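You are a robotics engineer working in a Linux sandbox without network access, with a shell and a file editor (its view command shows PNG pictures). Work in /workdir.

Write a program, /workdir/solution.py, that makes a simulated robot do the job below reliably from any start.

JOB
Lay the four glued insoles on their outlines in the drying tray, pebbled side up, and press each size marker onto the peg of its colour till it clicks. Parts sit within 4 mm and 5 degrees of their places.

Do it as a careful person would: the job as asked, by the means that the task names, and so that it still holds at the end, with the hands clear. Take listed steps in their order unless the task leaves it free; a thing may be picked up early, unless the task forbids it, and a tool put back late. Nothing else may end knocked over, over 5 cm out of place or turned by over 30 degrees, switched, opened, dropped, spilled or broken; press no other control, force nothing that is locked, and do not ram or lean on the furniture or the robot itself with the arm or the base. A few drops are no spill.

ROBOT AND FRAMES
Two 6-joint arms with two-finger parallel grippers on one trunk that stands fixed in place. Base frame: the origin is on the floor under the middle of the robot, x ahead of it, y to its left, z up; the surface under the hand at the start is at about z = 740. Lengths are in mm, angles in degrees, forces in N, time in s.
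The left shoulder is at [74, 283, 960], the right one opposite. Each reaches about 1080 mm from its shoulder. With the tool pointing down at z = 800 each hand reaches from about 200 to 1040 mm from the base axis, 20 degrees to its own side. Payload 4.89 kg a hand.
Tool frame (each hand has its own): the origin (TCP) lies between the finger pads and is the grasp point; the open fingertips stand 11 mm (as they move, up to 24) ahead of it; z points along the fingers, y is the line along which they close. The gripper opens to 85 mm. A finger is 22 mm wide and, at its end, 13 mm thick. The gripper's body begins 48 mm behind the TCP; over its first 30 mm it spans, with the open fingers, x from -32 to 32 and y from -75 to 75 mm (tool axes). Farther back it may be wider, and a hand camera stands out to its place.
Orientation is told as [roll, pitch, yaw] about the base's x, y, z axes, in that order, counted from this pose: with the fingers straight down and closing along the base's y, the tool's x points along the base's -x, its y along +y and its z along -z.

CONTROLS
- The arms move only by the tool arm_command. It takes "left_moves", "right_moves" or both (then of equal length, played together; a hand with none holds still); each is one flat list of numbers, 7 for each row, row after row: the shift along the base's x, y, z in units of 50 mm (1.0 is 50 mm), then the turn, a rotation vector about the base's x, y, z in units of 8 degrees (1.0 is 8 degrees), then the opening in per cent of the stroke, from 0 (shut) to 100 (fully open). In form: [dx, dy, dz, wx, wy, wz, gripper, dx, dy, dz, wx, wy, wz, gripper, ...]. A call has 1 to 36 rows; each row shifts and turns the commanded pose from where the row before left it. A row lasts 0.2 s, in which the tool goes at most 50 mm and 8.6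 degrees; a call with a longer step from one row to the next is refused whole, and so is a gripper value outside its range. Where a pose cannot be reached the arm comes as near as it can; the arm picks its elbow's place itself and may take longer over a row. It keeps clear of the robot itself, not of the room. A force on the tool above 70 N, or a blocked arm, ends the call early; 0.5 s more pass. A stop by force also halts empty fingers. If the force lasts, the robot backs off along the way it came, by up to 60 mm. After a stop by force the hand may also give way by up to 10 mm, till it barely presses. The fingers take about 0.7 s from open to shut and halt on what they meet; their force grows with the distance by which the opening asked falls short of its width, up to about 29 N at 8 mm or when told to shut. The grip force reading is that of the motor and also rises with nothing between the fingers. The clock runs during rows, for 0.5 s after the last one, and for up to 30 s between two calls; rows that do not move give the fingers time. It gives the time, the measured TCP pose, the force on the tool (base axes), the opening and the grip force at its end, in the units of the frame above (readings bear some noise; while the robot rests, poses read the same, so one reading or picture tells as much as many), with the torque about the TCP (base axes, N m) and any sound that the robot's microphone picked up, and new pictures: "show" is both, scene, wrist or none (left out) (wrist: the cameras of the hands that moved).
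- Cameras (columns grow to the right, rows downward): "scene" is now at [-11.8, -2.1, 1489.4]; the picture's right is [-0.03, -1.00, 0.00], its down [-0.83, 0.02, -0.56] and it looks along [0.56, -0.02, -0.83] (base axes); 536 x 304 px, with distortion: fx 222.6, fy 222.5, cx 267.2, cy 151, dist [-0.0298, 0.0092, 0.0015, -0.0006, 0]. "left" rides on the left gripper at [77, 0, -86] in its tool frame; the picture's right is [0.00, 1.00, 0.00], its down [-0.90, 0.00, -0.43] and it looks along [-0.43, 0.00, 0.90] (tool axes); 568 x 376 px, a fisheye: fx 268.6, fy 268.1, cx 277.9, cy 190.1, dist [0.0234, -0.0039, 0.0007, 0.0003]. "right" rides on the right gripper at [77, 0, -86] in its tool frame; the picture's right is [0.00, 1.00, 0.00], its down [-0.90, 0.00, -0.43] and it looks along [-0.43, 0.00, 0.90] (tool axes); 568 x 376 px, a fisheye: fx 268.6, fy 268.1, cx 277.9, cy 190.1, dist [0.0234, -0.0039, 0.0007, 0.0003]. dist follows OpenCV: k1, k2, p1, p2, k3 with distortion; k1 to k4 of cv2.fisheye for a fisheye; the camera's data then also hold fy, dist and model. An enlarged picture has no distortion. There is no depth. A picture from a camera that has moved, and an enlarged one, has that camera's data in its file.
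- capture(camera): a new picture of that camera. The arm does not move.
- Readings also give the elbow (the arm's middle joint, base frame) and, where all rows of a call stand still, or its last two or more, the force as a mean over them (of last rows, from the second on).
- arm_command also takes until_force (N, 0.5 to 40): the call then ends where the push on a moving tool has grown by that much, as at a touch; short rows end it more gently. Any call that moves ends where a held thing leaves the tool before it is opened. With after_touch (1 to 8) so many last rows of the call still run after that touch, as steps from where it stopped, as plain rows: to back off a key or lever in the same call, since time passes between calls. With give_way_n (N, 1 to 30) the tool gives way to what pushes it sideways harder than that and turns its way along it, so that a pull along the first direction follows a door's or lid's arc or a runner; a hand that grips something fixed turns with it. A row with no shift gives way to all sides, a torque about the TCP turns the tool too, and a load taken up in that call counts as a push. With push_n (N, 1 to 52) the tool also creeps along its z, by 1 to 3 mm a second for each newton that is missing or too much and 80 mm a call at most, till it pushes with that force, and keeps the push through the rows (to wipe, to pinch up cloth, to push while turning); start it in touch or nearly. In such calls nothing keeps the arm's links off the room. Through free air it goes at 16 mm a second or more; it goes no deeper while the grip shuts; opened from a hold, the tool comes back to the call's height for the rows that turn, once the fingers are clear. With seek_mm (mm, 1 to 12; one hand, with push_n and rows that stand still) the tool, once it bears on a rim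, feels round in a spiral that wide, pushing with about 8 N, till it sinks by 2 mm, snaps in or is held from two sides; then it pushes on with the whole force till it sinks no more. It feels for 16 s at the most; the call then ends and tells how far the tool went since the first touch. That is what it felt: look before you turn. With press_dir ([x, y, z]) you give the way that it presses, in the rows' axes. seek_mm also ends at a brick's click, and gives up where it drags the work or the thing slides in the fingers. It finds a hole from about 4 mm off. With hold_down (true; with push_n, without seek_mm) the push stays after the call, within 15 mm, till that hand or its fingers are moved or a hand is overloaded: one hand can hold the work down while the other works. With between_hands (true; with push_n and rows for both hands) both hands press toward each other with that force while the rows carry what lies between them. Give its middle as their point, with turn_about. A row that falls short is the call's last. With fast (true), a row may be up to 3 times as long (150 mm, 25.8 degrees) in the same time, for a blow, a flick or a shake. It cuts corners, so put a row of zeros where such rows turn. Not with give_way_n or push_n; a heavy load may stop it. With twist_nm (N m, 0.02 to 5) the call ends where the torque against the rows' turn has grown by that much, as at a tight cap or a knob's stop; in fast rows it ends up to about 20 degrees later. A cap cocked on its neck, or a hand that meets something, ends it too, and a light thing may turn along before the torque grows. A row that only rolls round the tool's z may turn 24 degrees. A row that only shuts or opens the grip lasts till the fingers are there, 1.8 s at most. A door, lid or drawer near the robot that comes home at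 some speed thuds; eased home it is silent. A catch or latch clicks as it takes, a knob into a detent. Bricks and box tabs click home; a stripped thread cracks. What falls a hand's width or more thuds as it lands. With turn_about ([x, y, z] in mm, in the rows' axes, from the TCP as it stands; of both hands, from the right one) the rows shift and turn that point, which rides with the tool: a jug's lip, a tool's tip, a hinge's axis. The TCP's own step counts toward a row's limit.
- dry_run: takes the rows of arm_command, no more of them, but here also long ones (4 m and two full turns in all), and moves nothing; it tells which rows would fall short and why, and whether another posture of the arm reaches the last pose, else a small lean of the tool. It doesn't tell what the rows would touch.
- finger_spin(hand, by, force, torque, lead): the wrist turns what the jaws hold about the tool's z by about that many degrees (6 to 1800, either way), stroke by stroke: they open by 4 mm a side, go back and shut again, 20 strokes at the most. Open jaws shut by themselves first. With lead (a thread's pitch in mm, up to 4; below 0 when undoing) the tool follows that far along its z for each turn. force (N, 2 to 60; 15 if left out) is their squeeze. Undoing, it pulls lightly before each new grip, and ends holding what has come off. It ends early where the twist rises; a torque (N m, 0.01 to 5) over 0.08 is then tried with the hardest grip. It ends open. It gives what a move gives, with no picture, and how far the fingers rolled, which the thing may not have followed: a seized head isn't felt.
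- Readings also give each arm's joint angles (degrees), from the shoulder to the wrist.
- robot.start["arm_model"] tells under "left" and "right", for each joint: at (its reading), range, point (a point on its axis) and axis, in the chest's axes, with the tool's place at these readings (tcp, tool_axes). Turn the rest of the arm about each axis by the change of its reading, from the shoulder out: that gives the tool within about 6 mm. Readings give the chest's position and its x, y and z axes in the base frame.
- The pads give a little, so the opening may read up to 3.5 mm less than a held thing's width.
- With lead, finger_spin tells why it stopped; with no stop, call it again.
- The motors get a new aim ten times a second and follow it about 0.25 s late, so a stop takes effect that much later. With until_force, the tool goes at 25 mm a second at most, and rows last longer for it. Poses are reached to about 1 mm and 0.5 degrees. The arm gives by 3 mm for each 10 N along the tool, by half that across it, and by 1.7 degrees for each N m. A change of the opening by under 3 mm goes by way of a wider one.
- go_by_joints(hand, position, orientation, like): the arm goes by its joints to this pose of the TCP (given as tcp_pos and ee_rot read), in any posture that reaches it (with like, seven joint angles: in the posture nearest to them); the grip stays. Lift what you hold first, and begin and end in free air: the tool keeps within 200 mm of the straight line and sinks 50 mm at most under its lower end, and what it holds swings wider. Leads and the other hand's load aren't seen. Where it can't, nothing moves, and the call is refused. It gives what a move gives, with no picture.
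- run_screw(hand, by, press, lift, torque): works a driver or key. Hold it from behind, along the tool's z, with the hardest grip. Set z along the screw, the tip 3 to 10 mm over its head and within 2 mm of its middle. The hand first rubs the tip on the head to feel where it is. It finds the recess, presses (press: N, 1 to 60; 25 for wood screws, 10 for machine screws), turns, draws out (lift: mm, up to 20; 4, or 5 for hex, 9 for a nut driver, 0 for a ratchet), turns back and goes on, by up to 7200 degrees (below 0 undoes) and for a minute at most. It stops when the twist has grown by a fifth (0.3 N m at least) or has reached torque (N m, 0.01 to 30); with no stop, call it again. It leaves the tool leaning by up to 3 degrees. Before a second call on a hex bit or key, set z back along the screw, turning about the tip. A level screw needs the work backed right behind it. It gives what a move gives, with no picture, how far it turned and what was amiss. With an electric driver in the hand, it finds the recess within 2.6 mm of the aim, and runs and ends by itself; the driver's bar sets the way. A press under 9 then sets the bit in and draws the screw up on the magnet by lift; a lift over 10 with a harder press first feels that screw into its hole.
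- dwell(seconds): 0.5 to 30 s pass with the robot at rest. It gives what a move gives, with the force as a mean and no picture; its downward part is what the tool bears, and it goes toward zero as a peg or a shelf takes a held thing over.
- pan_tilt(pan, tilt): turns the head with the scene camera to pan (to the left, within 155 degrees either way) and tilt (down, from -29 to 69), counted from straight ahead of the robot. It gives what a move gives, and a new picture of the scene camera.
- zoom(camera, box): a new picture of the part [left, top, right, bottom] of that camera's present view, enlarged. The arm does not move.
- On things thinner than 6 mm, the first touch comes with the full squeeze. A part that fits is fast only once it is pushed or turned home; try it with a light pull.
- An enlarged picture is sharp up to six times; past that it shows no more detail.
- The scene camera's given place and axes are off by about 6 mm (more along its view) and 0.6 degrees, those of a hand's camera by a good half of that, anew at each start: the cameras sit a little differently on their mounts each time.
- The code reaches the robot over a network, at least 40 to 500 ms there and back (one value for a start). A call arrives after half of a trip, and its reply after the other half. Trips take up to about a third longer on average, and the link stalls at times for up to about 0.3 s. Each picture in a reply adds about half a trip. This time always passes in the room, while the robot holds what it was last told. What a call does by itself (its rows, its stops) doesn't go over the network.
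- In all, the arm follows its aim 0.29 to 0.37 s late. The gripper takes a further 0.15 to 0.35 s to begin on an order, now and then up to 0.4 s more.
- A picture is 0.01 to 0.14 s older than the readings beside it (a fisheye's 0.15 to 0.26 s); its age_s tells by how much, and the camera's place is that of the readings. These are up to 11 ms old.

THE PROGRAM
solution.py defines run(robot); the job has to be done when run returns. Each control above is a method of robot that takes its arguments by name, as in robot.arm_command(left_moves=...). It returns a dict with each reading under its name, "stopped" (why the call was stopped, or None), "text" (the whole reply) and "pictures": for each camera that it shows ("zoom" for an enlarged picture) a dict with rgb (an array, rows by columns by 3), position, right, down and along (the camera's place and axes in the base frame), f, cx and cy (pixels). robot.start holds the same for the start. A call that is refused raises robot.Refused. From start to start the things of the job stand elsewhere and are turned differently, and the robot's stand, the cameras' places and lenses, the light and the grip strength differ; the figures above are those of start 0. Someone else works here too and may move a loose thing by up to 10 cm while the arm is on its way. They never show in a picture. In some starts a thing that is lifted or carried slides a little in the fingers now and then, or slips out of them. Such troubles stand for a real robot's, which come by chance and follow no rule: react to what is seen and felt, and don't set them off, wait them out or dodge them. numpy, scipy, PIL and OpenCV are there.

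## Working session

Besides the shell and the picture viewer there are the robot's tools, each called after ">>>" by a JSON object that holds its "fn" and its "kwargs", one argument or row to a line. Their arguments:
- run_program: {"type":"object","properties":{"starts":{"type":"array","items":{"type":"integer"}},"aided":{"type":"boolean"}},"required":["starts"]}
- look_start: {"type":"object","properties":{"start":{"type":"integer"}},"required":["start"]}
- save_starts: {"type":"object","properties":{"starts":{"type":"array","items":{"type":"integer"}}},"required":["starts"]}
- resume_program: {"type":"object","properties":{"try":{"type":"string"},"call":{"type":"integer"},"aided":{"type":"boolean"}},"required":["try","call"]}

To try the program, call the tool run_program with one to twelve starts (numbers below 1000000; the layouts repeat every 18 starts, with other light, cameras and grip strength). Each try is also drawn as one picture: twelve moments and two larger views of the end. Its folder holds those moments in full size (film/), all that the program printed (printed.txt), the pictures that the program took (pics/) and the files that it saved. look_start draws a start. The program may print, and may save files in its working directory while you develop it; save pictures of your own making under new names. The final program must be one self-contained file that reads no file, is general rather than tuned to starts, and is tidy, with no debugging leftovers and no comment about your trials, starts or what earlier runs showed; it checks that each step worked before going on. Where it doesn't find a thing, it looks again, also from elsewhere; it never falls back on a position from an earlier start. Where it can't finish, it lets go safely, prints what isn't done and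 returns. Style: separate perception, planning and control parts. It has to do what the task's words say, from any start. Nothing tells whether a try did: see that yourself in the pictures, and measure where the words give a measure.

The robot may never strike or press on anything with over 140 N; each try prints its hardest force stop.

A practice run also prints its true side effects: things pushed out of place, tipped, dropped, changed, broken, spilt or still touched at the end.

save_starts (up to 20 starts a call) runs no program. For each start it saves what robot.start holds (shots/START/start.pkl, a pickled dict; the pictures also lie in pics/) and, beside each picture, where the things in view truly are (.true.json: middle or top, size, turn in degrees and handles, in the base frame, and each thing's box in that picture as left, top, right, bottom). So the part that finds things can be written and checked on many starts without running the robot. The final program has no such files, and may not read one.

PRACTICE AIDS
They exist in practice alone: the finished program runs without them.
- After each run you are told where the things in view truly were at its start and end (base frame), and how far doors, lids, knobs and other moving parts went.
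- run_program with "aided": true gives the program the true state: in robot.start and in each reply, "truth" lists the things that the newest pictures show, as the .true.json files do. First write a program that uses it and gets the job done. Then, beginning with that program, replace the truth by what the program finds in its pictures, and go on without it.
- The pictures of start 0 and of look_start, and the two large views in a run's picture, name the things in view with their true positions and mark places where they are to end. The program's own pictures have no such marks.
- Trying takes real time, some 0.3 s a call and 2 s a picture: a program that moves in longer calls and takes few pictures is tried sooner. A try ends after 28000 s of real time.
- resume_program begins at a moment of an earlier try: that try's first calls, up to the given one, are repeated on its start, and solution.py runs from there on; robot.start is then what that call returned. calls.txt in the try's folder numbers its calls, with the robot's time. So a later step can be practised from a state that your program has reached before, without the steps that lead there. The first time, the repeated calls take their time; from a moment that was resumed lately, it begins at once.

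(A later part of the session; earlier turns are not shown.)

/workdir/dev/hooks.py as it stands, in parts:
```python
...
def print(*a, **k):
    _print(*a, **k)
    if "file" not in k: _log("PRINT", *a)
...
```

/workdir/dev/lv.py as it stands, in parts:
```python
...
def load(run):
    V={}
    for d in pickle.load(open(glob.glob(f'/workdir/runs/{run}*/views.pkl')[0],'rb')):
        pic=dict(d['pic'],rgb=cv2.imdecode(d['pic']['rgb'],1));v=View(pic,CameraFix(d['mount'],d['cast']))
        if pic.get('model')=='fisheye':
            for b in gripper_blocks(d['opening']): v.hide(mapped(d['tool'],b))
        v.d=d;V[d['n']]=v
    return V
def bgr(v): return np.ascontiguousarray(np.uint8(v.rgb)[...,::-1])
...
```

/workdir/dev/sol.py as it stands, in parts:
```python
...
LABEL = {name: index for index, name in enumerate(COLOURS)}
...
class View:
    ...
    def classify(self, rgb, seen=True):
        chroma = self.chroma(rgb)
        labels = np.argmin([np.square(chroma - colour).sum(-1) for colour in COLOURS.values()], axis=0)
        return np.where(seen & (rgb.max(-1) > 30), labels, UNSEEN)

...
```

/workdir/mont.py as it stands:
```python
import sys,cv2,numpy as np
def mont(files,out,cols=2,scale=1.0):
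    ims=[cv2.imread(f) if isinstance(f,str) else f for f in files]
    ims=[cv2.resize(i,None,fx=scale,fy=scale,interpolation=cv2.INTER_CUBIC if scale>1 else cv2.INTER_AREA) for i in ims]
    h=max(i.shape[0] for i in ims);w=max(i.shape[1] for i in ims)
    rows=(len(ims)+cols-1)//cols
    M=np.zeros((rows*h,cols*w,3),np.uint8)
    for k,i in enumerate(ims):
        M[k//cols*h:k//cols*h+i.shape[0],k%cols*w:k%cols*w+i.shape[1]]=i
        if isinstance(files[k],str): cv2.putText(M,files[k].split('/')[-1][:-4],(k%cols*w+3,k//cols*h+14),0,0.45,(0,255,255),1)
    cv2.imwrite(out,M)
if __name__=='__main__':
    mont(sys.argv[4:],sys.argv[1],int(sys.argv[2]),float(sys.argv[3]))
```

>>> {"fn": "run_program", "kwargs": {
  "starts": [4,8,14,11,12,6],
  "aided": true
}}

```text
start 4: the program ran to its end; ended at 3556 s after 1826 calls; force stops 0; side effects: none; picture: runs/015_start4/film.png
truly, at the start (base frame, mm): drying tray middle [412.0, -258.0, 753.0], turned -90.0 degrees; small left insole middle [427.0, 234.0, 764.0], turned -92.0 degrees; small right insole middle [435.0, 30.0, 764.0], turned -91.0 degrees; large left insole middle [431.0, 132.0, 764.0], turned -88.0 degrees; large right insole middle [431.0, 340.0, 764.0], turned -89.0 degrees; size marker middle [237.0, 139.0, 751.0], turned -90.0 degrees; size marker middle [272.0, 35.0, 759.0], turned 127.0 degrees; insole board middle [415.0, 185.0, 750.0], turned -90.0 degrees; drying tray leaflet middle [755.0, -79.0, 873.0], turned -94.0 degrees; green buffing cloth middle [565.0, -632.0, 762.0]
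truly, at the end (base frame, mm): drying tray middle [411.0, -258.0, 753.0], turned -90.0 degrees; small left insole middle [409.0, -109.0, 757.0], turned -90.0 degrees; small right insole middle [409.0, -200.0, 757.0], turned -90.0 degrees; large left insole middle [424.0, -303.0, 757.0], turned -90.0 degrees; large right insole middle [425.0, -404.0, 757.0], turned -90.0 degrees; size marker middle [287.0, -154.0, 763.0], turned -90.0 degrees; size marker middle [413.0, 35.0, 759.0], turned 122.0 degrees; sample label middle [583.0, 555.0, 815.0], turned -90.0 degrees; yellow duster middle [401.0, -624.0, 754.0]; green-banded insole pair middle [388.0, 570.0, 749.0], turned 178.0 degrees; orange-banded insole pair middle [482.0, 570.0, 749.0], turned -178.0 degrees; green buffing cloth middle [565.0, -632.0, 762.0]; label feeder middle [621.0, 555.0, 777.0], turned -90.0 degrees; try-on sock middle [450.0, -855.0, 743.0]; sample box right lid wing middle [573.0, 853.0, 741.0], turned to 0.0 degrees (shut 90.0, open 0.0)
truly, parts that move: sample box right inner wall turns from 90 (shut) to 0 (open) degrees: 0 at the start, 0 to 0 on the way, 0 at the end; sample box right back ear turns from 90 (shut) to 0 (open) degrees: 0 at the start, 0 to 0 on the way, 0 at the end; sample box right lid wing turns from 90 (shut) to 0 (open) degrees: 0 at the start, 0 to 0 on the way, 0 at the end; sample box right outer wall turns from 90 (shut) to 0 (open) degrees: -0 at the start, -0 to -0 on the way, -0 at the end; sample box right wall top turns from 90 (shut) to 0 (open) degrees: 0 at the start, 0 to 0 on the way, 0 at the end
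red marker: a move was cut short: stopped in row 9 (left hand): the held thing left the tool; the commanded pose is now the measured one
red marker: it could not be stood upright within reach of its peg
red marker: it could not be stood upright within reach of its peg
red marker: it could not be stood upright within reach of its peg
red marker: it could not be stood upright within reach of its peg
red marker: it could not be stood upright within reach of its peg
red marker: it could not be stood upright within reach of its peg
red marker: it could not be stood upright within reach of its peg
red marker: it could not be stood upright within reach of its peg
red marker: it could not be stood upright within reach of its peg
Stopped: red marker did not work.
Not done: red marker
calls 1826 real 4022 sim 3555.5 {'arm_command': [846, 2693.6], 'pan_tilt': [10, 23.0], 'zoom': [172, 386.8], 'dry_run': [708, 506.8], 'capture': [90, 206.7]} cpu 205

start 8: the program ran to its end; ended at 735 s after 349 calls; force stops 0; side effects: none; picture: runs/015_start8/film.png
truly, at the start (base frame, mm): drying tray middle [516.0, -320.0, 753.0], turned -94.0 degrees; small left insole middle [556.0, 169.0, 764.0], turned -92.0 degrees; small right insole middle [565.0, -36.0, 764.0], turned -91.0 degrees; large left insole middle [560.0, 67.0, 764.0], turned -88.0 degrees; large right insole middle [560.0, 275.0, 764.0], turned -89.0 degrees; size marker middle [415.0, 200.0, 759.0], turned 154.0 degrees; size marker middle [380.0, 246.0, 752.0], turned 92.0 degrees; insole board middle [544.0, 120.0, 750.0], turned -90.0 degrees; sample label middle [683.0, 505.0, 815.0], turned -90.0 degrees; label feeder middle [721.0, 505.0, 777.0], turned -90.0 degrees; drying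 tray leaflet middle [849.0, -115.0, 873.0], turned -102.0 degrees; orange-banded insole pair middle [582.0, 520.0, 749.0], turned -178.0 degrees; green-banded insole pair middle [488.0, 520.0, 749.0], turned 178.0 degrees; green buffing cloth middle [665.0, -682.0, 762.0]; yellow duster middle [501.0, -674.0, 754.0]
truly, at the end (base frame, mm): drying tray middle [515.0, -320.0, 753.0], turned -95.0 degrees; small left insole middle [524.0, -171.0, 757.0], turned -95.0 degrees; small right insole middle [517.0, -261.0, 757.0], turned -94.0 degrees; large left insole middle [524.0, -367.0, 757.0], turned -94.0 degrees; large right insole middle [517.0, -466.0, 757.0], turned -95.0 degrees; size marker middle [399.0, -206.0, 763.0], turned 147.0 degrees; size marker middle [383.0, -405.0, 763.0], turned 3.0 degrees; yellow duster middle [501.0, -674.0, 754.0]; yellow-banded insole pair middle [394.0, 520.0, 749.0], turned -177.0 degrees; sample box right inner wall middle [489.0, 703.0, 741.0], turned to 0.0 degrees (shut 90.0, open 0.0); green-banded insole pair middle [488.0, 520.0, 749.0], turned 178.0 degrees; sample box right wall top middle [489.0, 742.0, 741.0], turned to 0.0 degrees (shut 90.0, open 0.0); sample box right outer wall middle [489.0, 782.0, 741.0], turned to -0.0 degrees (shut 90.0, open 0.0); orange-banded insole pair middle [582.0, 520.0, 749.0], turned -178.0 degrees; sample label middle [683.0, 505.0, 815.0], turned -90.0 degrees; green buffing cloth middle [665.0, -682.0, 762.0]
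truly, parts that move: sample box right inner wall turns from 90 (shut) to 0 (open) degrees: 0 at the start, 0 to 0 on the way, 0 at the end; sample box right wall top turns from 90 (shut) to 0 (open) degrees: 0 at the start, 0 to 0 on the way, 0 at the end; sample box right outer wall turns from 90 (shut) to 0 (open) degrees: -0 at the start, -0 to -0 on the way, -0 at the end; sample box right back ear turns from 90 (shut) to 0 (open) degrees: 0 at the start, 0 to 0 on the way, 0 at the end; sample box right front ear turns from 90 (shut) to 0 (open) degrees: -0 at the start, -0 to -0 on the way, -0 at the end
yellow marker: it is not seen where it was
red marker: a move was cut short: stopped in row 24 (right hand): the held thing left the tool; the commanded pose is now the measured one
All insoles and markers are in their places.
calls 349 real 884 sim 734.7 {'arm_command': [177, 531.2], 'pan_tilt': [3, 6.1], 'zoom': [32, 72.8], 'dry_run': [80, 71.9], 'capture': [57, 121.0]} cpu 80

start 14: the program ran to its end; ended at 642 s after 279 calls; force stops 0; side effects: none; picture: runs/015_start14/film.png
truly, at the start (base frame, mm): drying tray middle [531.0, -457.0, 753.0], turned 93.0 degrees; small left insole middle [527.0, 84.0, 764.0], turned -92.0 degrees; small right insole middle [535.0, -120.0, 764.0], turned -91.0 degrees; large left insole middle [531.0, -18.0, 764.0], turned -89.0 degrees; large right insole middle [531.0, 190.0, 764.0], turned -89.0 degrees; size marker middle [419.0, -196.0, 751.0], turned 15.0 degrees; size marker middle [357.0, 133.0, 755.0], turned 45.0 degrees; insole board middle [515.0, 35.0, 750.0], turned -90.0 degrees; drying tray leaflet middle [832.0, -219.0, 873.0], turned -94.0 degrees; sample label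 middle [683.0, 405.0, 815.0], turned -90.0 degrees; yellow duster middle [500.0, -774.0, 754.0]
truly, at the end (base frame, mm): drying tray middle [531.0, -457.0, 753.0], turned 93.0 degrees; small left insole middle [542.0, -607.0, 757.0], turned 93.0 degrees; small right insole middle [537.0, -515.0, 757.0], turned 93.0 degrees; large left insole middle [515.0, -412.0, 757.0], turned 93.0 degrees; large right insole middle [509.0, -312.0, 757.0], turned 93.0 degrees; size marker middle [661.0, -554.0, 763.0], turned -71.0 degrees; size marker middle [650.0, -355.0, 763.0], turned 44.0 degrees; sample box right wall top middle [490.0, 642.0, 741.0], turned to 0.0 degrees (shut 90.0, open 0.0); sample box right inner wall middle [490.0, 603.0, 741.0], turned to 0.0 degrees (shut 90.0, open 0.0); sample box right outer wall middle [490.0, 682.0, 741.0], turned to -0.0 degrees (shut 90.0, open 0.0); yellow duster middle [500.0, -774.0, 754.0]; sample box right back ear middle [581.0, 697.0, 741.0], turned to 0.0 degrees (shut 90.0, open 0.0); yellow-banded insole pair middle [394.0, 419.0, 749.0], turned -177.0 degrees; green-banded insole pair middle [488.0, 420.0, 749.0], turned 178.0 degrees; sample box middle [490.0, 835.0, 741.0], turned -90.0 degrees; orange-banded insole pair middle [582.0, 419.0, 749.0], turned -178.0 degrees
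truly, parts that move: sample box right wall top turns from 90 (shut) to 0 (open) degrees: 0 at the start, 0 to 0 on the way, 0 at the end; sample box right inner wall turns from 90 (shut) to 0 (open) degrees: 0 at the start, 0 to 0 on the way, 0 at the end; sample box right outer wall turns from 90 (shut) to 0 (open) degrees: -0 at the start, -0 to -0 on the way, -0 at the end; sample box right back ear turns from 90 (shut) to 0 (open) degrees: 0 at the start, 0 to 0 on the way, 0 at the end; sample box front wall turns from 90 (shut) to 0 (open) degrees: -0 at the start, -0 to -0 on the way, -0 at the end; sample box right front ear turns from 90 (shut) to 0 (open) degrees: -0 at the start, -0 to -0 on the way, -0 at the end
All insoles and markers are in their places.
calls 279 real 790 sim 641.3 {'arm_command': [146, 488.1], 'pan_tilt': [1, 2.1], 'zoom': [20, 47.4], 'dry_run': [56, 56.8], 'capture': [56, 120.0]} cpu 70

start 11: the program ran to its end; ended at 629 s after 343 calls; force stops 0; side effects: none; picture: runs/015_start11/film.png
truly, at the start (base frame, mm): drying tray middle [515.0, -205.0, 753.0], turned -90.0 degrees; small left insole middle [527.0, 284.0, 764.0], turned -92.0 degrees; small right insole middle [535.0, 80.0, 764.0], turned -91.0 degrees; large left insole middle [531.0, 182.0, 764.0], turned -89.0 degrees; large right insole middle [531.0, 390.0, 764.0], turned -89.0 degrees; size marker middle [355.0, 376.0, 752.0], turned -89.0 degrees; size marker middle [342.0, 223.0, 751.0], turned -118.0 degrees; drying tray leaflet middle [822.0, 1.0, 873.0], turned -77.0 degrees; insole board middle [515.0, 235.0, 750.0], turned -90.0 degrees; sample label middle [683.0, 605.0, 815.0], turned -90.0 degrees; label feeder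 middle [721.0, 604.0, 777.0], turned -90.0 degrees
truly, at the end (base frame, mm): drying tray middle [515.0, -205.0, 753.0], turned -90.0 degrees; small left insole middle [512.0, -56.0, 757.0], turned -91.0 degrees; small right insole middle [512.0, -147.0, 757.0], turned -90.0 degrees; large left insole middle [528.0, -250.0, 757.0], turned -90.0 degrees; large right insole middle [527.0, -351.0, 757.0], turned -90.0 degrees; size marker middle [390.0, -101.0, 763.0], turned -166.0 degrees; size marker middle [390.0, -300.0, 763.0], turned -114.0 degrees; yellow-banded insole pair middle [394.0, 619.0, 749.0], turned -177.0 degrees; green-banded insole pair middle [488.0, 620.0, 749.0], turned 178.0 degrees; yellow duster middle [500.0, -574.0, 754.0]; orange-banded insole pair middle [582.0, 619.0, 749.0], turned -178.0 degrees; sample label middle [683.0, 605.0, 815.0], turned -90.0 degrees; sample box right inner wall middle [490.0, 803.0, 741.0], turned to 0.0 degrees (shut 90.0, open 0.0); green buffing cloth middle [665.0, -582.0, 762.0]; try-on sock middle [549.0, -805.0, 743.0]; sample box right wall top middle [490.0, 842.0, 741.0], turned to 0.0 degrees (shut 90.0, open 0.0)
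truly, parts that move: sample box right inner wall turns from 90 (shut) to 0 (open) degrees: 0 at the start, 0 to 0 on the way, 0 at the end; sample box right wall top turns from 90 (shut) to 0 (open) degrees: 0 at the start, 0 to 0 on the way, 0 at the end; sample box right outer wall turns from 90 (shut) to 0 (open) degrees: -0 at the start, -0 to -0 on the way, -0 at the end
large right insole: a move was cut short: stopped in row 17 (right hand): the held thing left the tool; the commanded pose is now the measured one
All insoles and markers are in their places.
calls 343 real 815 sim 628.5 {'arm_command': [179, 495.4], 'pan_tilt': [2, 3.1], 'zoom': [27, 55.0], 'dry_run': [77, 64.3], 'capture': [58, 117.2]} cpu 76

start 12: the program ran to its end; ended at 802 s after 372 calls; force stops 0; side effects: none; picture: runs/015_start12/film.png
truly, at the start (base frame, mm): drying tray middle [595.0, -246.0, 753.0], turned -90.0 degrees; small left insole middle [577.0, 234.0, 764.0], turned -92.0 degrees; small right insole middle [585.0, 30.0, 764.0], turned -91.0 degrees; large left insole middle [581.0, 132.0, 764.0], turned -88.0 degrees; large right insole middle [581.0, 340.0, 764.0], turned -89.0 degrees; size marker middle [401.0, 144.0, 751.0], turned 134.0 degrees; size marker middle [428.0, 38.0, 759.0], turned -167.0 degrees; insole board middle [565.0, 185.0, 750.0], turned -90.0 degrees; sample label middle [733.0, 555.0, 815.0], turned -90.0 degrees; green-banded insole pair middle [538.0, 570.0, 749.0], turned 178.0 degrees; orange-banded insole pair middle [632.0, 569.0, 749.0], turned -178.0 degrees; yellow-banded insole pair middle [444.0, 569.0, 749.0], turned -177.0 degrees; label feeder middle [771.0, 554.0, 777.0], turned -90.0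 degrees; drying tray leaflet middle [907.0, -24.0, 873.0], turned -97.0 degrees
truly, at the end (base frame, mm): drying tray middle [595.0, -246.0, 753.0], turned -90.0 degrees; small left insole middle [592.0, -97.0, 757.0], turned -90.0 degrees; small right insole middle [592.0, -187.0, 757.0], turned -90.0 degrees; large left insole middle [609.0, -291.0, 757.0], turned -90.0 degrees; large right insole middle [608.0, -391.0, 757.0], turned -90.0 degrees; size marker middle [401.0, 144.0, 751.0], turned 134.0 degrees; size marker middle [428.0, 38.0, 759.0], turned -168.0 degrees; yellow-banded insole pair middle [444.0, 569.0, 749.0], turned -177.0 degrees; yellow duster middle [550.0, -624.0, 754.0]; green-banded insole pair middle [538.0, 570.0, 749.0], turned 178.0 degrees; sample box right inner wall middle [540.0, 753.0, 741.0], turned to 0.0 degrees (shut 90.0, open 0.0); sample box right wall top middle [540.0, 792.0, 741.0], turned to 0.0 degrees (shut 90.0, open 0.0); orange-banded insole pair middle [632.0, 569.0, 749.0], turned -178.0 degrees; sample box right front ear middle [448.0, 847.0, 741.0], turned to -0.0 degrees (shut 90.0, open 0.0); sample box right outer wall middle [540.0, 832.0, 741.0], turned to -0.0 degrees (shut 90.0, open 0.0); sample label middle [733.0, 555.0, 815.0], turned -90.0 degrees
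truly, parts that move: sample box right inner wall turns from 90 (shut) to 0 (open) degrees: 0 at the start, 0 to 0 on the way, 0 at the end; sample box right wall top turns from 90 (shut) to 0 (open) degrees: 0 at the start, 0 to 0 on the way, 0 at the end; sample box right front ear turns from 90 (shut) to 0 (open) degrees: -0 at the start, -0 to -0 on the way, -0 at the end; sample box right outer wall turns from 90 (shut) to 0 (open) degrees: -0 at the start, -0 to -0 on the way, -0 at the end; sample box right back ear turns from 90 (shut) to 0 (open) degrees: 0 at the start, 0 to 0 on the way, 0 at the end
yellow marker: it is not seen where it was
yellow marker: it is not seen where it was
yellow marker: it is not seen where it was
yellow marker: no grasp is free and in reach
yellow marker: it is not seen where it was
yellow marker: it is not seen where it was
yellow marker: it is not seen where it was
yellow marker: no grasp is free and in reach
yellow marker: it is not seen where it was
yellow marker: it is not seen where it was
Stopped: yellow marker did not work.
Not done: yellow marker, red marker
calls 372 real 963 sim 802.3 {'arm_command': [180, 563.3], 'pan_tilt': [10, 21.3], 'zoom': [48, 97.9], 'dry_run': [82, 68.3], 'capture': [52, 104.8]} cpu 102

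start 6: the program ran to its end; ended at 416 s after 240 calls; force stops 0; side effects: none; picture: runs/015_start6/film.png
truly, at the start (base frame, mm): drying tray middle [592.0, -257.0, 753.0], turned -90.0 degrees; small left insole middle [577.0, 234.0, 764.0], turned -92.0 degrees; small right insole middle [585.0, 30.0, 764.0], turned -91.0 degrees; large left insole middle [581.0, 132.0, 764.0], turned -88.0 degrees; large right insole middle [581.0, 340.0, 764.0], turned -89.0 degrees; size marker middle [392.0, 103.0, 751.0], turned 154.0 degrees; size marker middle [402.0, 6.0, 751.0], turned 38.0 degrees; insole board middle [565.0, 185.0, 750.0], turned -90.0 degrees; sample label middle [733.0, 555.0, 815.0], turned -90.0 degrees; label feeder middle [771.0, 554.0, 777.0], turned -90.0 degrees; drying tray leaflet middle [909.0, -48.0, 873.0], turned -82.0 degrees; orange-banded insole pair middle [632.0, 569.0, 749.0], turned -178.0 degrees; green-banded insole pair middle [538.0, 570.0, 749.0], turned 178.0 degrees; green buffing cloth middle [715.0, -632.0, 762.0]; yellow duster middle [550.0, -624.0, 754.0]; yellow-banded insole pair middle [444.0, 569.0, 749.0], turned -177.0 degrees
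truly, at the end (base frame, mm): drying tray middle [591.0, -257.0, 753.0], turned -91.0 degrees; small left insole middle [590.0, -107.0, 757.0], turned -91.0 degrees; small right insole middle [588.0, -198.0, 757.0], turned -91.0 degrees; large left insole middle [604.0, -302.0, 757.0], turned -90.0 degrees; large right insole middle [602.0, -403.0, 757.0], turned -90.0 degrees; size marker middle [467.0, -151.0, 763.0], turned 153.0 degrees; size marker middle [465.0, -351.0, 763.0], turned 36.0 degrees; yellow-banded insole pair middle [444.0, 569.0, 749.0], turned -177.0 degrees; yellow duster middle [550.0, -624.0, 754.0]; green-banded insole pair middle [538.0, 570.0, 749.0], turned 178.0 degrees; sample box right inner wall middle [540.0, 753.0, 741.0], turned to 0.0 degrees (shut 90.0, open 0.0); sample box right wall top middle [540.0, 792.0, 741.0], turned to 0.0 degrees (shut 90.0, open 0.0); orange-banded insole pair middle [632.0, 569.0, 749.0], turned -178.0 degrees; sample box right outer wall middle [540.0, 832.0, 741.0], turned to -0.0 degrees (shut 90.0, open 0.0); sample label middle [733.0, 555.0, 815.0], turned -90.0 degrees; green buffing cloth middle [715.0, -632.0, 762.0]
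truly, parts that move: sample box right inner wall turns from 90 (shut) to 0 (open) degrees: 0 at the start, 0 to 0 on the way, 0 at the end; sample box right wall top turns from 90 (shut) to 0 (open) degrees: 0 at the start, 0 to 0 on the way, 0 at the end; sample box right outer wall turns from 90 (shut) to 0 (open) degrees: -0 at the start, -0 to -0 on the way, -0 at the end; sample box right front ear turns from 90 (shut) to 0 (open) degrees: -0 at the start, -0 to -0 on the way, -0 at the end; sample box right back ear turns from 90 (shut) to 0 (open) degrees: 0 at the start, 0 to 0 on the way, 0 at the end
All insoles and markers are in their places.
calls 240 real 598 sim 416.3 {'arm_command': [124, 356.5], 'pan_tilt': [1, 2.3], 'zoom': [15, 32.1], 'dry_run': [47, 33.6], 'capture': [53, 104.3]} cpu 63
```

```bash
cd /workdir/runs; grep -c "hook error" 015_*/log.txt; echo; grep -E "PLAN|PRINT|marker|dry:" 015_start12/log.txt | cut -c1-260 | sed -n 5,45p
```

```text
015_start11/log.txt:0
015_start12/log.txt:0
015_start14/log.txt:0
015_start4/log.txt:0
015_start6/log.txt:0
015_start8/log.txt:0

[81|150] PLAN large left insole right (549.0 136.3 776.2 | y4.5 l0.0,-0.0) -> (576.5 -285.8 769.2 | y3.0 l0.0,-0.0) w58.6 o74.6 True
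[108|198] PLAN large right insole right (535.1 335.8 776.1 | y-2.9 l-0.4,-8.0) -> (561.6 -395.1 769.1 | y-4.0 l-0.6,-8.0) w58.4 o74.4 True
[142|271]  marker [135, 138, 142] (400.8 143.4 751.9 | 0.0 t0.0) [0. 0. 1.] 0.81 [(0.9, 1), (0.9, 1), (0.9, 1)] true[401.0, 144.0, 751.0] y134.0 t0 z[740.0, 762.0]
[143|271] PLAN yellow marker right (400.8 143.4 768.9 | y0.0 l0.0,-0.0) -> (468.9 -141.5 780.0 | y0.0 l0.0,-0.0) w24.0 o42.0 True
[147|280]  marker again 147 (400.3 144.1 752.0 | 0.0 t0.0) 4.7 true[401.0, 144.0, 751.0] y134.0 t0 z[740.0, 762.0]
[147|280] PRINT yellow marker: it is not seen where it was
[152|294] search 152 yellow marker (395.0 146.0 755.0 | 0.0 t0.0)
[152|294] search 152 red marker (419.0 40.0 755.0 | 0.0 t0.0)
[168|329]  marker [161, 164, 168] (400.7 143.6 752.0 | 0.0 t0.0) [0. 0. 1.] 0.98 [(0.9, 1), (0.9, 1), (0.9, 1)] true[401.0, 144.0, 751.0] y134.0 t0 z[740.0, 762.0]
[169|329] PLAN yellow marker right (400.7 143.6 776.0 | y0.0 l0.0,-0.0) -> (469.6 -141.6 787.0 | y0.0 l0.0,-0.0) w24.0 o42.0 True
[173|338]  marker again 173 (400.6 144.0 752.2 | 0.0 t0.0) 4.7 true[401.0, 144.0, 751.0] y134.0 t0 z[740.0, 762.0]
[173|338] PRINT yellow marker: it is not seen where it was
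[178|352] search 178 yellow marker (395.0 146.0 755.0 | 0.0 t0.0)
[178|352] search 178 red marker (419.0 40.0 755.0 | 0.0 t0.0)
[194|387]  marker [187, 190, 194] (400.7 143.6 752.0 | 0.0 t0.0) [0. 0. 1.] 0.9 [(0.9, 1), (0.9, 1), (0.9, 1)] true[401.0, 144.0, 751.0] y134.0 t0 z[740.0, 762.0]
[195|387] PLAN yellow marker right (400.7 143.6 776.0 | y75.0 l0.0,-0.0) -> (469.6 -142.0 787.0 | y0.0 l0.0,-0.0) w24.0 o42.0 True
[199|399]  marker again 199 (400.4 143.1 752.1 | 0.0 t0.0) 3.45 true[401.0, 144.0, 751.0] y134.0 t0 z[740.0, 762.0]
[199|399] PRINT yellow marker: it is not seen where it was
[204|413] search 204 yellow marker (395.0 146.0 755.0 | 0.0 t0.0)
[204|413] search 204 red marker (419.0 40.0 755.0 | 0.0 t0.0)
[220|449]  marker [213, 216, 220] (400.8 143.6 751.7 | 0.0 t0.0) [0. 0. 1.] 0.79 [(0.9, 1), (0.9, 1), (0.9, 1)] true[401.0, 144.0, 751.0] y134.0 t0 z[740.0, 762.0]
[220|449] PRINT yellow marker: no grasp is free and in reach
[224|462] search 224 yellow marker (395.0 146.0 755.0 | 0.0 t0.0)
[224|462] search 224 red marker (419.0 40.0 755.0 | 0.0 t0.0)
[240|497]  marker [233, 236, 240] (400.7 143.5 751.8 | 0.0 t0.0) [0. 0. 1.] 0.98 [(0.9, 1), (0.9, 1), (0.9, 1)] true[401.0, 144.0, 751.0] y134.0 t0 z[740.0, 762.0]
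[241|497] PLAN yellow marker right (400.7 143.5 768.8 | y0.0 l0.0,-0.0) -> (469.6 -141.9 780.0 | y0.0 l0.0,-0.0) w24.0 o42.0 True
[245|505]  marker again 245 (400.4 143.9 752.0 | 0.0 t0.0) 5.28 true[401.0, 144.0, 751.0] y134.0 t0 z[740.0, 762.0]
[245|505] PRINT yellow marker: it is not seen where it was
[250|519] search 250 yellow marker (395.0 146.0 755.0 | 0.0 t0.0)
[250|519] search 250 red marker (419.0 40.0 755.0 | 0.0 t0.0)
[266|554]  marker [259, 262, 266] (400.6 143.5 752.0 | 0.0 t0.0) [0. 0. 1.] 0.76 [(0.9, 1), (0.9, 1), (0.9, 1)] true[401.0, 144.0, 751.0] y134.0 t0 z[740.0, 762.0]
[267|554] PLAN yellow marker right (400.6 143.5 776.0 | y0.0 l0.0,-0.0) -> (469.7 -141.6 787.0 | y-0.0 l-0.0,-0.0) w24.0 o42.0 True
[271|563]  marker again 271 (400.6 144.0 752.2 | 0.0 t0.0) 4.56 true[401.0, 144.0, 751.0] y134.0 t0 z[740.0, 762.0]
[271|563] PRINT yellow marker: it is not seen where it was
[276|576] search 276 yellow marker (395.0 146.0 755.0 | 0.0 t0.0)
[276|576] search 276 red marker (419.0 40.0 755.0 | 0.0 t0.0)
[292|613]  marker [285, 288, 292] (400.8 143.6 751.9 | 0.0 t0.0) [0. 0. 1.] 0.75 [(0.9, 1), (0.9, 1), (0.9, 1)] true[401.0, 144.0, 751.0] y134.0 t0 z[740.0, 762.0]
[293|613] PLAN yellow marker right (400.8 143.6 775.9 | y75.0 l0.0,-0.0) -> (469.6 -141.6 787.0 | y0.0 l0.0,-0.0) w24.0 o42.0 True
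[297|625]  marker again 297 (400.5 143.3 752.0 | 0.0 t0.0) 3.72 true[401.0, 144.0, 751.0] y134.0 t0 z[740.0, 762.0]
[297|625] PRINT yellow marker: it is not seen where it was
[302|639] search 302 yellow marker (395.0 146.0 755.0 | 0.0 t0.0)
```

```bash
cd /workdir/runs; grep -E "PLAN|PRINT|marker|dry:|HEARD" 015_start4/log.txt | cut -c1-300 | sed -n 5,62p
```

```text
[81|165] PLAN large left insole right (398.9 136.0 776.2 | y4.6 l0.0,-0.0) -> (393.1 -298.5 769.2 | y2.8 l0.0,-0.0) w58.6 o74.6 True
[108|218] PLAN large right insole right (399.1 334.5 777.7 | y-1.9 l-0.0,-0.0) -> (392.1 -409.1 770.7 | y-3.1 l-0.0,-0.0) w58.6 o74.6 True
[142|297]  marker [135, 138, 142] (236.3 139.1 751.6 | 0.0 t0.0) [0. 0. 1.] 0.33 [(0.91, 1), (0.92, 1), (0.91, 1)] true[237.0, 139.0, 751.0] y-90.0 t0 z[740.0, 762.0]
[143|297] PLAN yellow marker right (236.3 139.1 768.6 | y0.0 l0.0,-0.0) -> (285.7 -153.8 780.0 | y-0.2 l-0.0,-0.0) w24.0 o42.0 True
[147|307]  marker again 147 (236.3 139.6 751.3 | 0.0 t0.0) 0.1 true[237.0, 139.0, 751.0] y-90.0 t0 z[740.0, 762.0]
[158|335] HEARD snap
[177|372]  marker [170, 173, 177] (271.5 35.0 759.4 | 0.0 t0.0) [0. 0. 1.] 0.19 [(0.91, 1), (0.9, 1), (0.9, 1)] true[272.0, 35.0, 759.0] y127.0 t0 z[748.0, 770.0]
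[195|427] dry: left hand would fall short: row 16, 17, 18, 19, 20, 21 (row 16: the arm would meet the other arm; short by 77.0 mm and 0.0 degrees; no clear posture reaches the last pose from here; it does with the tool turned by [-21.0, 21.0, 0.0] degrees about the base axes
[196|427] dry: left hand would fall short: row 17, 18, 19, 20, 21, 22 (row 17: the arm would meet the other arm; short by 76.0 mm and 3.0 degrees; no clear posture reaches the last pose from here; it does with the tool turned by [-21.0, 21.0, 0.0] degrees about the base axes
[197|427] dry: left hand would fall short: row 16, 17, 18, 19, 20, 21 (row 16: the arm would meet the other arm; short by 74.0 mm and 6.0 degrees; no clear posture reaches the last pose from here; it does with the tool turned by [-21.0, 21.0, 0.0] degrees about the base axes
[198|427] dry: left hand would fall short: row 16, 17, 18, 19, 20, 21, 22 (row 16: the arm would meet the other arm; short by 4.0 mm and 0.0 degrees; no clear posture reaches the last pose from here; it does with the tool turned by [-21.0, 21.0, 0.0] degrees about the base a
[199|427] dry: left hand would fall short: row 15, 16, 17, 18, 19, 20 (row 15: the arm would meet the other arm; short by 72.0 mm and 9.0 degrees; no clear posture reaches the last pose from here; it does with the tool turned by [-21.0, 21.0, 0.0] degrees about the base axes
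[200|427] dry: left hand would fall short: row 16, 17, 18, 19, 20, 21, 22 (row 16: the arm would meet the other arm; short by 13.0 mm and 1.0 degrees; no clear posture reaches the last pose from here; it does with the tool turned by [-21.0, 21.0, 0.0] degrees about the base 
[201|427] dry: left hand would fall short: row 17, 18, 19, 20, 21, 22 (row 17: the arm would meet the other arm; short by 55.0 mm and 0.0 degrees; no clear posture reaches the last pose from here; it does with the tool turned by [-11.0, 11.0, 0.0] degrees about the base axes
[202|427] dry: left hand would fall short: row 17, 18, 19, 20, 21, 22 (row 17: the arm would meet the other arm; short by 73.0 mm and 11.0 degrees; no clear posture reaches the last pose from here; it does with the tool turned by [-21.0, 21.0, 0.0] degrees about the base axe
[203|427] dry: left hand would fall short: row 16, 17, 18, 19, 20, 21 (row 16: the arm would meet the other arm; short by 56.0 mm and 3.0 degrees; no clear posture reaches the last pose from here; it does with the tool turned by [-11.0, 11.0, 0.0] degrees about the base axes
[204|427] dry: left hand would fall short: row 16, 17, 18, 19, 20, 21, 22 (row 16: the arm would meet the other arm; short by 20.0 mm and 2.0 degrees; no clear posture reaches the last pose from here; it does with the tool turned by [-21.0, 21.0, 0.0] degrees about the base 
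[207|443] dry: right hand would fall short: row 21, 22 (row 21: the arm would meet the robot's body; short by 7.0 mm and 0.0 degrees; no clear posture reaches the last pose from here; it does with the tool turned by [-15.0, 0.0, 2.0] degrees about the base axes)
[208|443] dry: left hand would fall short: row 17, 18, 19, 20, 21, 22 (row 17: the arm would meet the other arm; short by 53.0 mm and 3.0 degrees; no clear posture reaches the last pose from here; it does with the tool turned by [-11.0, 11.0, 0.0] degrees about the base axes
[209|443] PLAN red marker right (271.5 35.0 776.4 | y45.0 l0.0,-0.0) -> (413.3 34.5 776.0 | y45.5 l0.0,-0.0) w24.0 o42.0 False
[213|455]  marker again 213 (271.3 35.1 759.1 | 0.0 t0.0) 0.14 true[272.0, 35.0, 759.0] y127.0 t0 z[748.0, 770.0]
[236|514]  marker [229, 232, 236] (413.8 34.8 759.8 | 0.0 t0.0) [0. 0. 1.] 0.3 [(0.92, 1), (0.91, 1), (0.91, 1)] true[414.0, 35.0, 759.0] y127.0 t0 z[748.0, 770.0]
[237|514] dry: left hand would fall short: row 17, 18, 19, 20, 21, 22 (row 17: the arm would meet the other arm; short by 65.0 mm and 0.0 degrees; no clear posture reaches the last pose from here; it does with the tool turned by [-21.0, 21.0, 0.0] degrees about the base axes
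[238|514] dry: left hand would fall short: row 16, 17, 18, 19, 20, 21 (row 16: the arm would meet the other arm; short by 61.0 mm and 2.0 degrees; no clear posture reaches the last pose from here; it does with the tool turned by [-21.0, 21.0, 0.0] degrees about the base axes
[239|514] dry: left hand would fall short: row 17, 18, 19, 20, 21, 22 (row 17: the arm would meet the other arm; short by 69.0 mm and 2.0 degrees; no clear posture reaches the last pose from here; it does with the tool turned by [-21.0, 21.0, 0.0] degrees about the base axes
[240|514] dry: left hand would fall short: row 17, 18, 19, 20, 21, 22 (row 17: the arm would meet the other arm; short by 58.0 mm and 4.0 degrees; no clear posture reaches the last pose from here; it does with the tool turned by [-21.0, 21.0, 0.0] degrees about the base axes
[241|514] dry: left hand would fall short: row 16, 17, 18, 19, 20, 21 (row 16: the arm would meet the other arm; short by 55.0 mm and 6.0 degrees; no clear posture reaches the last pose from here; it does with the tool turned by [-21.0, 21.0, 0.0] degrees about the base axes
[242|514] dry: left hand would fall short: row 17, 18, 19, 20, 21, 22 (row 17: the arm would meet the other arm; short by 72.0 mm and 5.0 degrees; no clear posture reaches the last pose from here; it does with the tool turned by [-21.0, 21.0, 0.0] degrees about the base axes
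[243|514] dry: left hand would fall short: row 14, 15, 16, 17, 18, 19 (row 14: the arm would meet the other arm; short by 7.0 mm and 0.0 degrees; no clear posture reaches the last pose from here; it does with the tool turned by [-11.0, 11.0, 0.0] degrees about the base axes)
[244|514] dry: left hand would fall short: row 15, 16, 17, 18, 19, 20 (row 15: the arm would meet the other arm; short by 51.0 mm and 8.0 degrees; no clear posture reaches the last pose from here; it does with the tool turned by [-21.0, 21.0, 0.0] degrees about the base axes
[245|514] dry: left hand would fall short: row 17, 18, 19, 20, 21, 22 (row 17: the arm would meet the other arm; short by 74.0 mm and 8.0 degrees; no clear posture reaches the last pose from here; it does with the tool turned by [-21.0, 21.0, 0.0] degrees about the base axes
[246|514] dry: left hand would fall short: row 16, 17, 18, 19, 20, 21 (row 16: the arm would meet the other arm; short by 9.0 mm and 0.0 degrees; no clear posture reaches the last pose from here; it does with the tool turned by [-11.0, 11.0, 0.0] degrees about the base axes)
[247|514] dry: left hand would fall short: row 13, 14, 15, 16, 17, 18 (row 13: the arm would meet the other arm; short by 12.0 mm and 1.0 degrees; no clear posture reaches the last pose from here; it does with the tool turned by [-11.0, 11.0, 0.0] degrees about the base axes
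[248|514] dry: left hand would fall short: row 15, 16, 17, 18, 19, 20 (row 15: the arm would meet the other arm; short by 12.0 mm and 0.0 degrees; no clear posture reaches the last pose from here; it does with the tool turned by [-11.0, 11.0, 0.0] degrees about the base axes
[249|514] PLAN red marker left (413.8 34.8 776.8 | y-30.0 l-0.0,-0.0) -> (413.3 34.5 776.0 | y-29.5 l-0.0,-0.0) w24.0 o42.0 False
[253|531]  marker again 253 (413.9 35.0 759.4 | 0.0 t0.0) 0.24 true[414.0, 35.0, 759.0] y127.0 t0 z[748.0, 770.0]
[275|577]  marker [268, 271, 275] (412.6 34.3 759.6 | 0.0 t0.0) [0. 0. 1.] 0.26 [(0.92, 1), (0.91, 1), (0.91, 1)] true[413.0, 34.0, 759.0] y127.0 t0 z[748.0, 770.0]
[276|577] dry: left hand would fall short: row 17, 18, 19, 20, 21, 22 (row 17: the arm would meet the other arm; short by 65.0 mm and 0.0 degrees; no clear posture reaches the last pose from here; it does with the tool turned by [-21.0, 21.0, 0.0] degrees about the base axes
[277|577] dry: left hand would fall short: row 16, 17, 18, 19, 20, 21 (row 16: the arm would meet the other arm; short by 60.0 mm and 2.0 degrees; no clear posture reaches the last pose from here; it does with the tool turned by [-21.0, 21.0, 0.0] degrees about the base axes
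[278|577] dry: left hand would fall short: row 17, 18, 19, 20, 21, 22 (row 17: the arm would meet the other arm; short by 69.0 mm and 2.0 degrees; no clear posture reaches the last pose from here; it does with the tool turned by [-21.0, 21.0, 0.0] degrees about the base axes
[279|577] dry: left hand would fall short: row 17, 18, 19, 20, 21, 22 (row 17: the arm would meet the other arm; short by 56.0 mm and 4.0 degrees; no clear posture reaches the last pose from here; it does with the tool turned by [-21.0, 21.0, 0.0] degrees about the base axes
[280|577] dry: left hand would fall short: row 16, 17, 18, 19, 20, 21 (row 16: the arm would meet the other arm; short by 54.0 mm and 6.0 degrees; no clear posture reaches the last pose from here; it does with the tool turned by [-21.0, 21.0, 0.0] degrees about the base axes
[281|577] dry: left hand would fall short: row 17, 18, 19, 20, 21, 22 (row 17: the arm would meet the other arm; short by 72.0 mm and 5.0 degrees; no clear posture reaches the last pose from here; it does with the tool turned by [-21.0, 21.0, 0.0] degrees about the base axes
[282|577] dry: left hand would fall short: row 14, 15, 16, 17, 18, 19 (row 14: the arm would meet the other arm; short by 9.0 mm and 0.0 degrees; no clear posture reaches the last pose from here; it does with the tool turned by [-11.0, 11.0, 0.0] degrees about the base axes)
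[283|577] dry: left hand would fall short: row 15, 16, 17, 18, 19, 20 (row 15: the arm would meet the other arm; short by 49.0 mm and 8.0 degrees; no clear posture reaches the last pose from here; it does with the tool turned by [-21.0, 21.0, 0.0] degrees about the base axes
[284|577] dry: left hand would fall short: row 17, 18, 19, 20, 21, 22 (row 17: the arm would meet the other arm; short by 74.0 mm and 8.0 degrees; no clear posture reaches the last pose from here; it does with the tool turned by [-21.0, 21.0, 0.0] degrees about the base axes
[285|577] dry: left hand would fall short: row 16, 17, 18, 19, 20, 21 (row 16: the arm would meet the other arm; short by 8.0 mm and 0.0 degrees; no clear posture reaches the last pose from here; it does with the tool turned by [-11.0, 11.0, 0.0] degrees about the base axes)
[286|577] dry: left hand would fall short: row 13, 14, 15, 16, 17, 18 (row 13: the arm would meet the other arm; short by 11.0 mm and 1.0 degrees; no clear posture reaches the last pose from here; it does with the tool turned by [-11.0, 11.0, 0.0] degrees about the base axes
[287|577] dry: left hand would fall short: row 15, 16, 17, 18, 19, 20 (row 15: the arm would meet the other arm; short by 10.0 mm and 0.0 degrees; no clear posture reaches the last pose from here; it does with the tool turned by [-11.0, 11.0, 0.0] degrees about the base axes
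[288|577] PLAN red marker left (412.6 34.3 776.6 | y-30.0 l-0.0,-0.0) -> (413.3 34.5 776.0 | y-29.5 l-0.0,-0.0) w24.0 o42.0 False
[292|593]  marker again 292 (412.8 34.5 759.2 | 0.0 t0.0) 0.23 true[413.0, 34.0, 759.0] y127.0 t0 z[748.0, 770.0]
[295|602] PRINT red marker: a move was cut short: stopped in row 9 (left hand): the held thing left the tool; the commanded pose is now the measured one
[300|614] search 300 red marker (416.5 31.5 755.0 | 0.0 t0.0)
[316|652]  marker [309, 312, 316] (412.1 28.3 759.4 | 0.0 t0.0) [0. 0. 1.] 0.26 [(0.91, 1), (0.9, 1), (0.91, 1)] true[412.0, 29.0, 759.0] y122.0 t0 z[748.0, 770.0]
[318|660] dry: left hand would fall short: row 16, 17, 18, 19, 20, 21 (row 16: the arm would meet the other arm; short by 66.0 mm and 0.0 degrees; no clear posture reaches the last pose from here; it does with the tool turned by [-21.0, 21.0, 0.0] degrees about the base axes
[319|660] dry: left hand would fall short: row 16, 17, 18, 19, 20, 21 (row 16: the arm would meet the other arm; short by 62.0 mm and 2.0 degrees; no clear posture reaches the last pose from here; it does with the tool turned by [-21.0, 21.0, 0.0] degrees about the base axes
[320|660] dry: left hand would fall short: row 16, 17, 18, 19, 20, 21 (row 16: the arm would meet the other arm; short by 59.0 mm and 5.0 degrees; no clear posture reaches the last pose from here; it does with the tool turned by [-21.0, 21.0, 0.0] degrees about the base axes
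[321|660] dry: left hand would fall short: row 16, 17, 18, 19, 20, 21 (row 16: the arm would meet the other arm; short by 71.0 mm and 2.0 degrees; no clear posture reaches the last pose from here; it does with the tool turned by [-21.0, 21.0, 0.0] degrees about the base axes
```

```bash
cd /workdir/dev; cat lv.py; cat > t_a.py <<'P'
from lv import *
V=load('015_start12')
ims=[]
for n in (135,138,142,147,173,199):
    v=V[n]
    lab=v.classify(cv2.GaussianBlur(v.rgb,(0,0),1.2))
    a=bgr(v); 
    m=a.copy(); m[lab==LABEL['yellow']]=(255,0,255)
    ims+= [a,m]
    print(n,v.cast,v.rgb.shape)
ims=[cv2.resize(i,(330,330)) for i in ims]
cv2.imwrite('/workdir/pics/a.png',np.vstack([np.hstack(ims[i:i+4]) for i in (0,4,8)]))
P
python3 t_a.py
```

```text
import pickle,sys,time,glob
sys.path[:0]=['/workdir/dev','/workdir']
from sol import *
from mont import mont
np.set_printoptions(precision=2,suppress=True,linewidth=200)
def pr(T): return "None" if T is None else "(%.1f %.1f %.1f | %.1f t%.1f)" % (*origin(T), heading(T), tilt(T))
def load(run):
    V={}
    for d in pickle.load(open(glob.glob(f'/workdir/runs/{run}*/views.pkl')[0],'rb')):
        pic=dict(d['pic'],rgb=cv2.imdecode(d['pic']['rgb'],1));v=View(pic,CameraFix(d['mount'],d['cast']))
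        if pic.get('model')=='fisheye':
            for b in gripper_blocks(d['opening']): v.hide(mapped(d['tool'],b))
        v.d=d;V[d['n']]=v
    return V
def bgr(v): return np.ascontiguousarray(np.uint8(v.rgb)[...,::-1])
def draw(im,v,pts,c=(255,0,255)):
    for q in v.project(pts).reshape(-1,2):
        if np.abs(q).max()<3000: cv2.circle(im,tuple(int(x) for x in np.round(q)),0,c,-1)
    return im
def truth(v,name,z=None):
    t=[x for x in v.d['truth'] or [] if x['name']==name]
    return t and frame((*t[0]['centre'][:2],z or t[0]['centre'][2]),t[0]['yaw']*Z)
if __name__=='__main__':
    V=load(sys.argv[1]);mont([bgr(V[int(n)]) for n in sys.argv[2:]],'/workdir/pics/a.png',min(3,len(sys.argv)-2))
135 [ 0.02 -0.12] (568, 568, 3)
138 [ 0.02 -0.12] (568, 568, 3)
142 [ 0.02 -0.12] (568, 568, 3)
147 [ 0.02 -0.12] (568, 568, 3)
173 [ 0.02 -0.12] (568, 568, 3)
199 [ 0.02 -0.12] (568, 568, 3)
```

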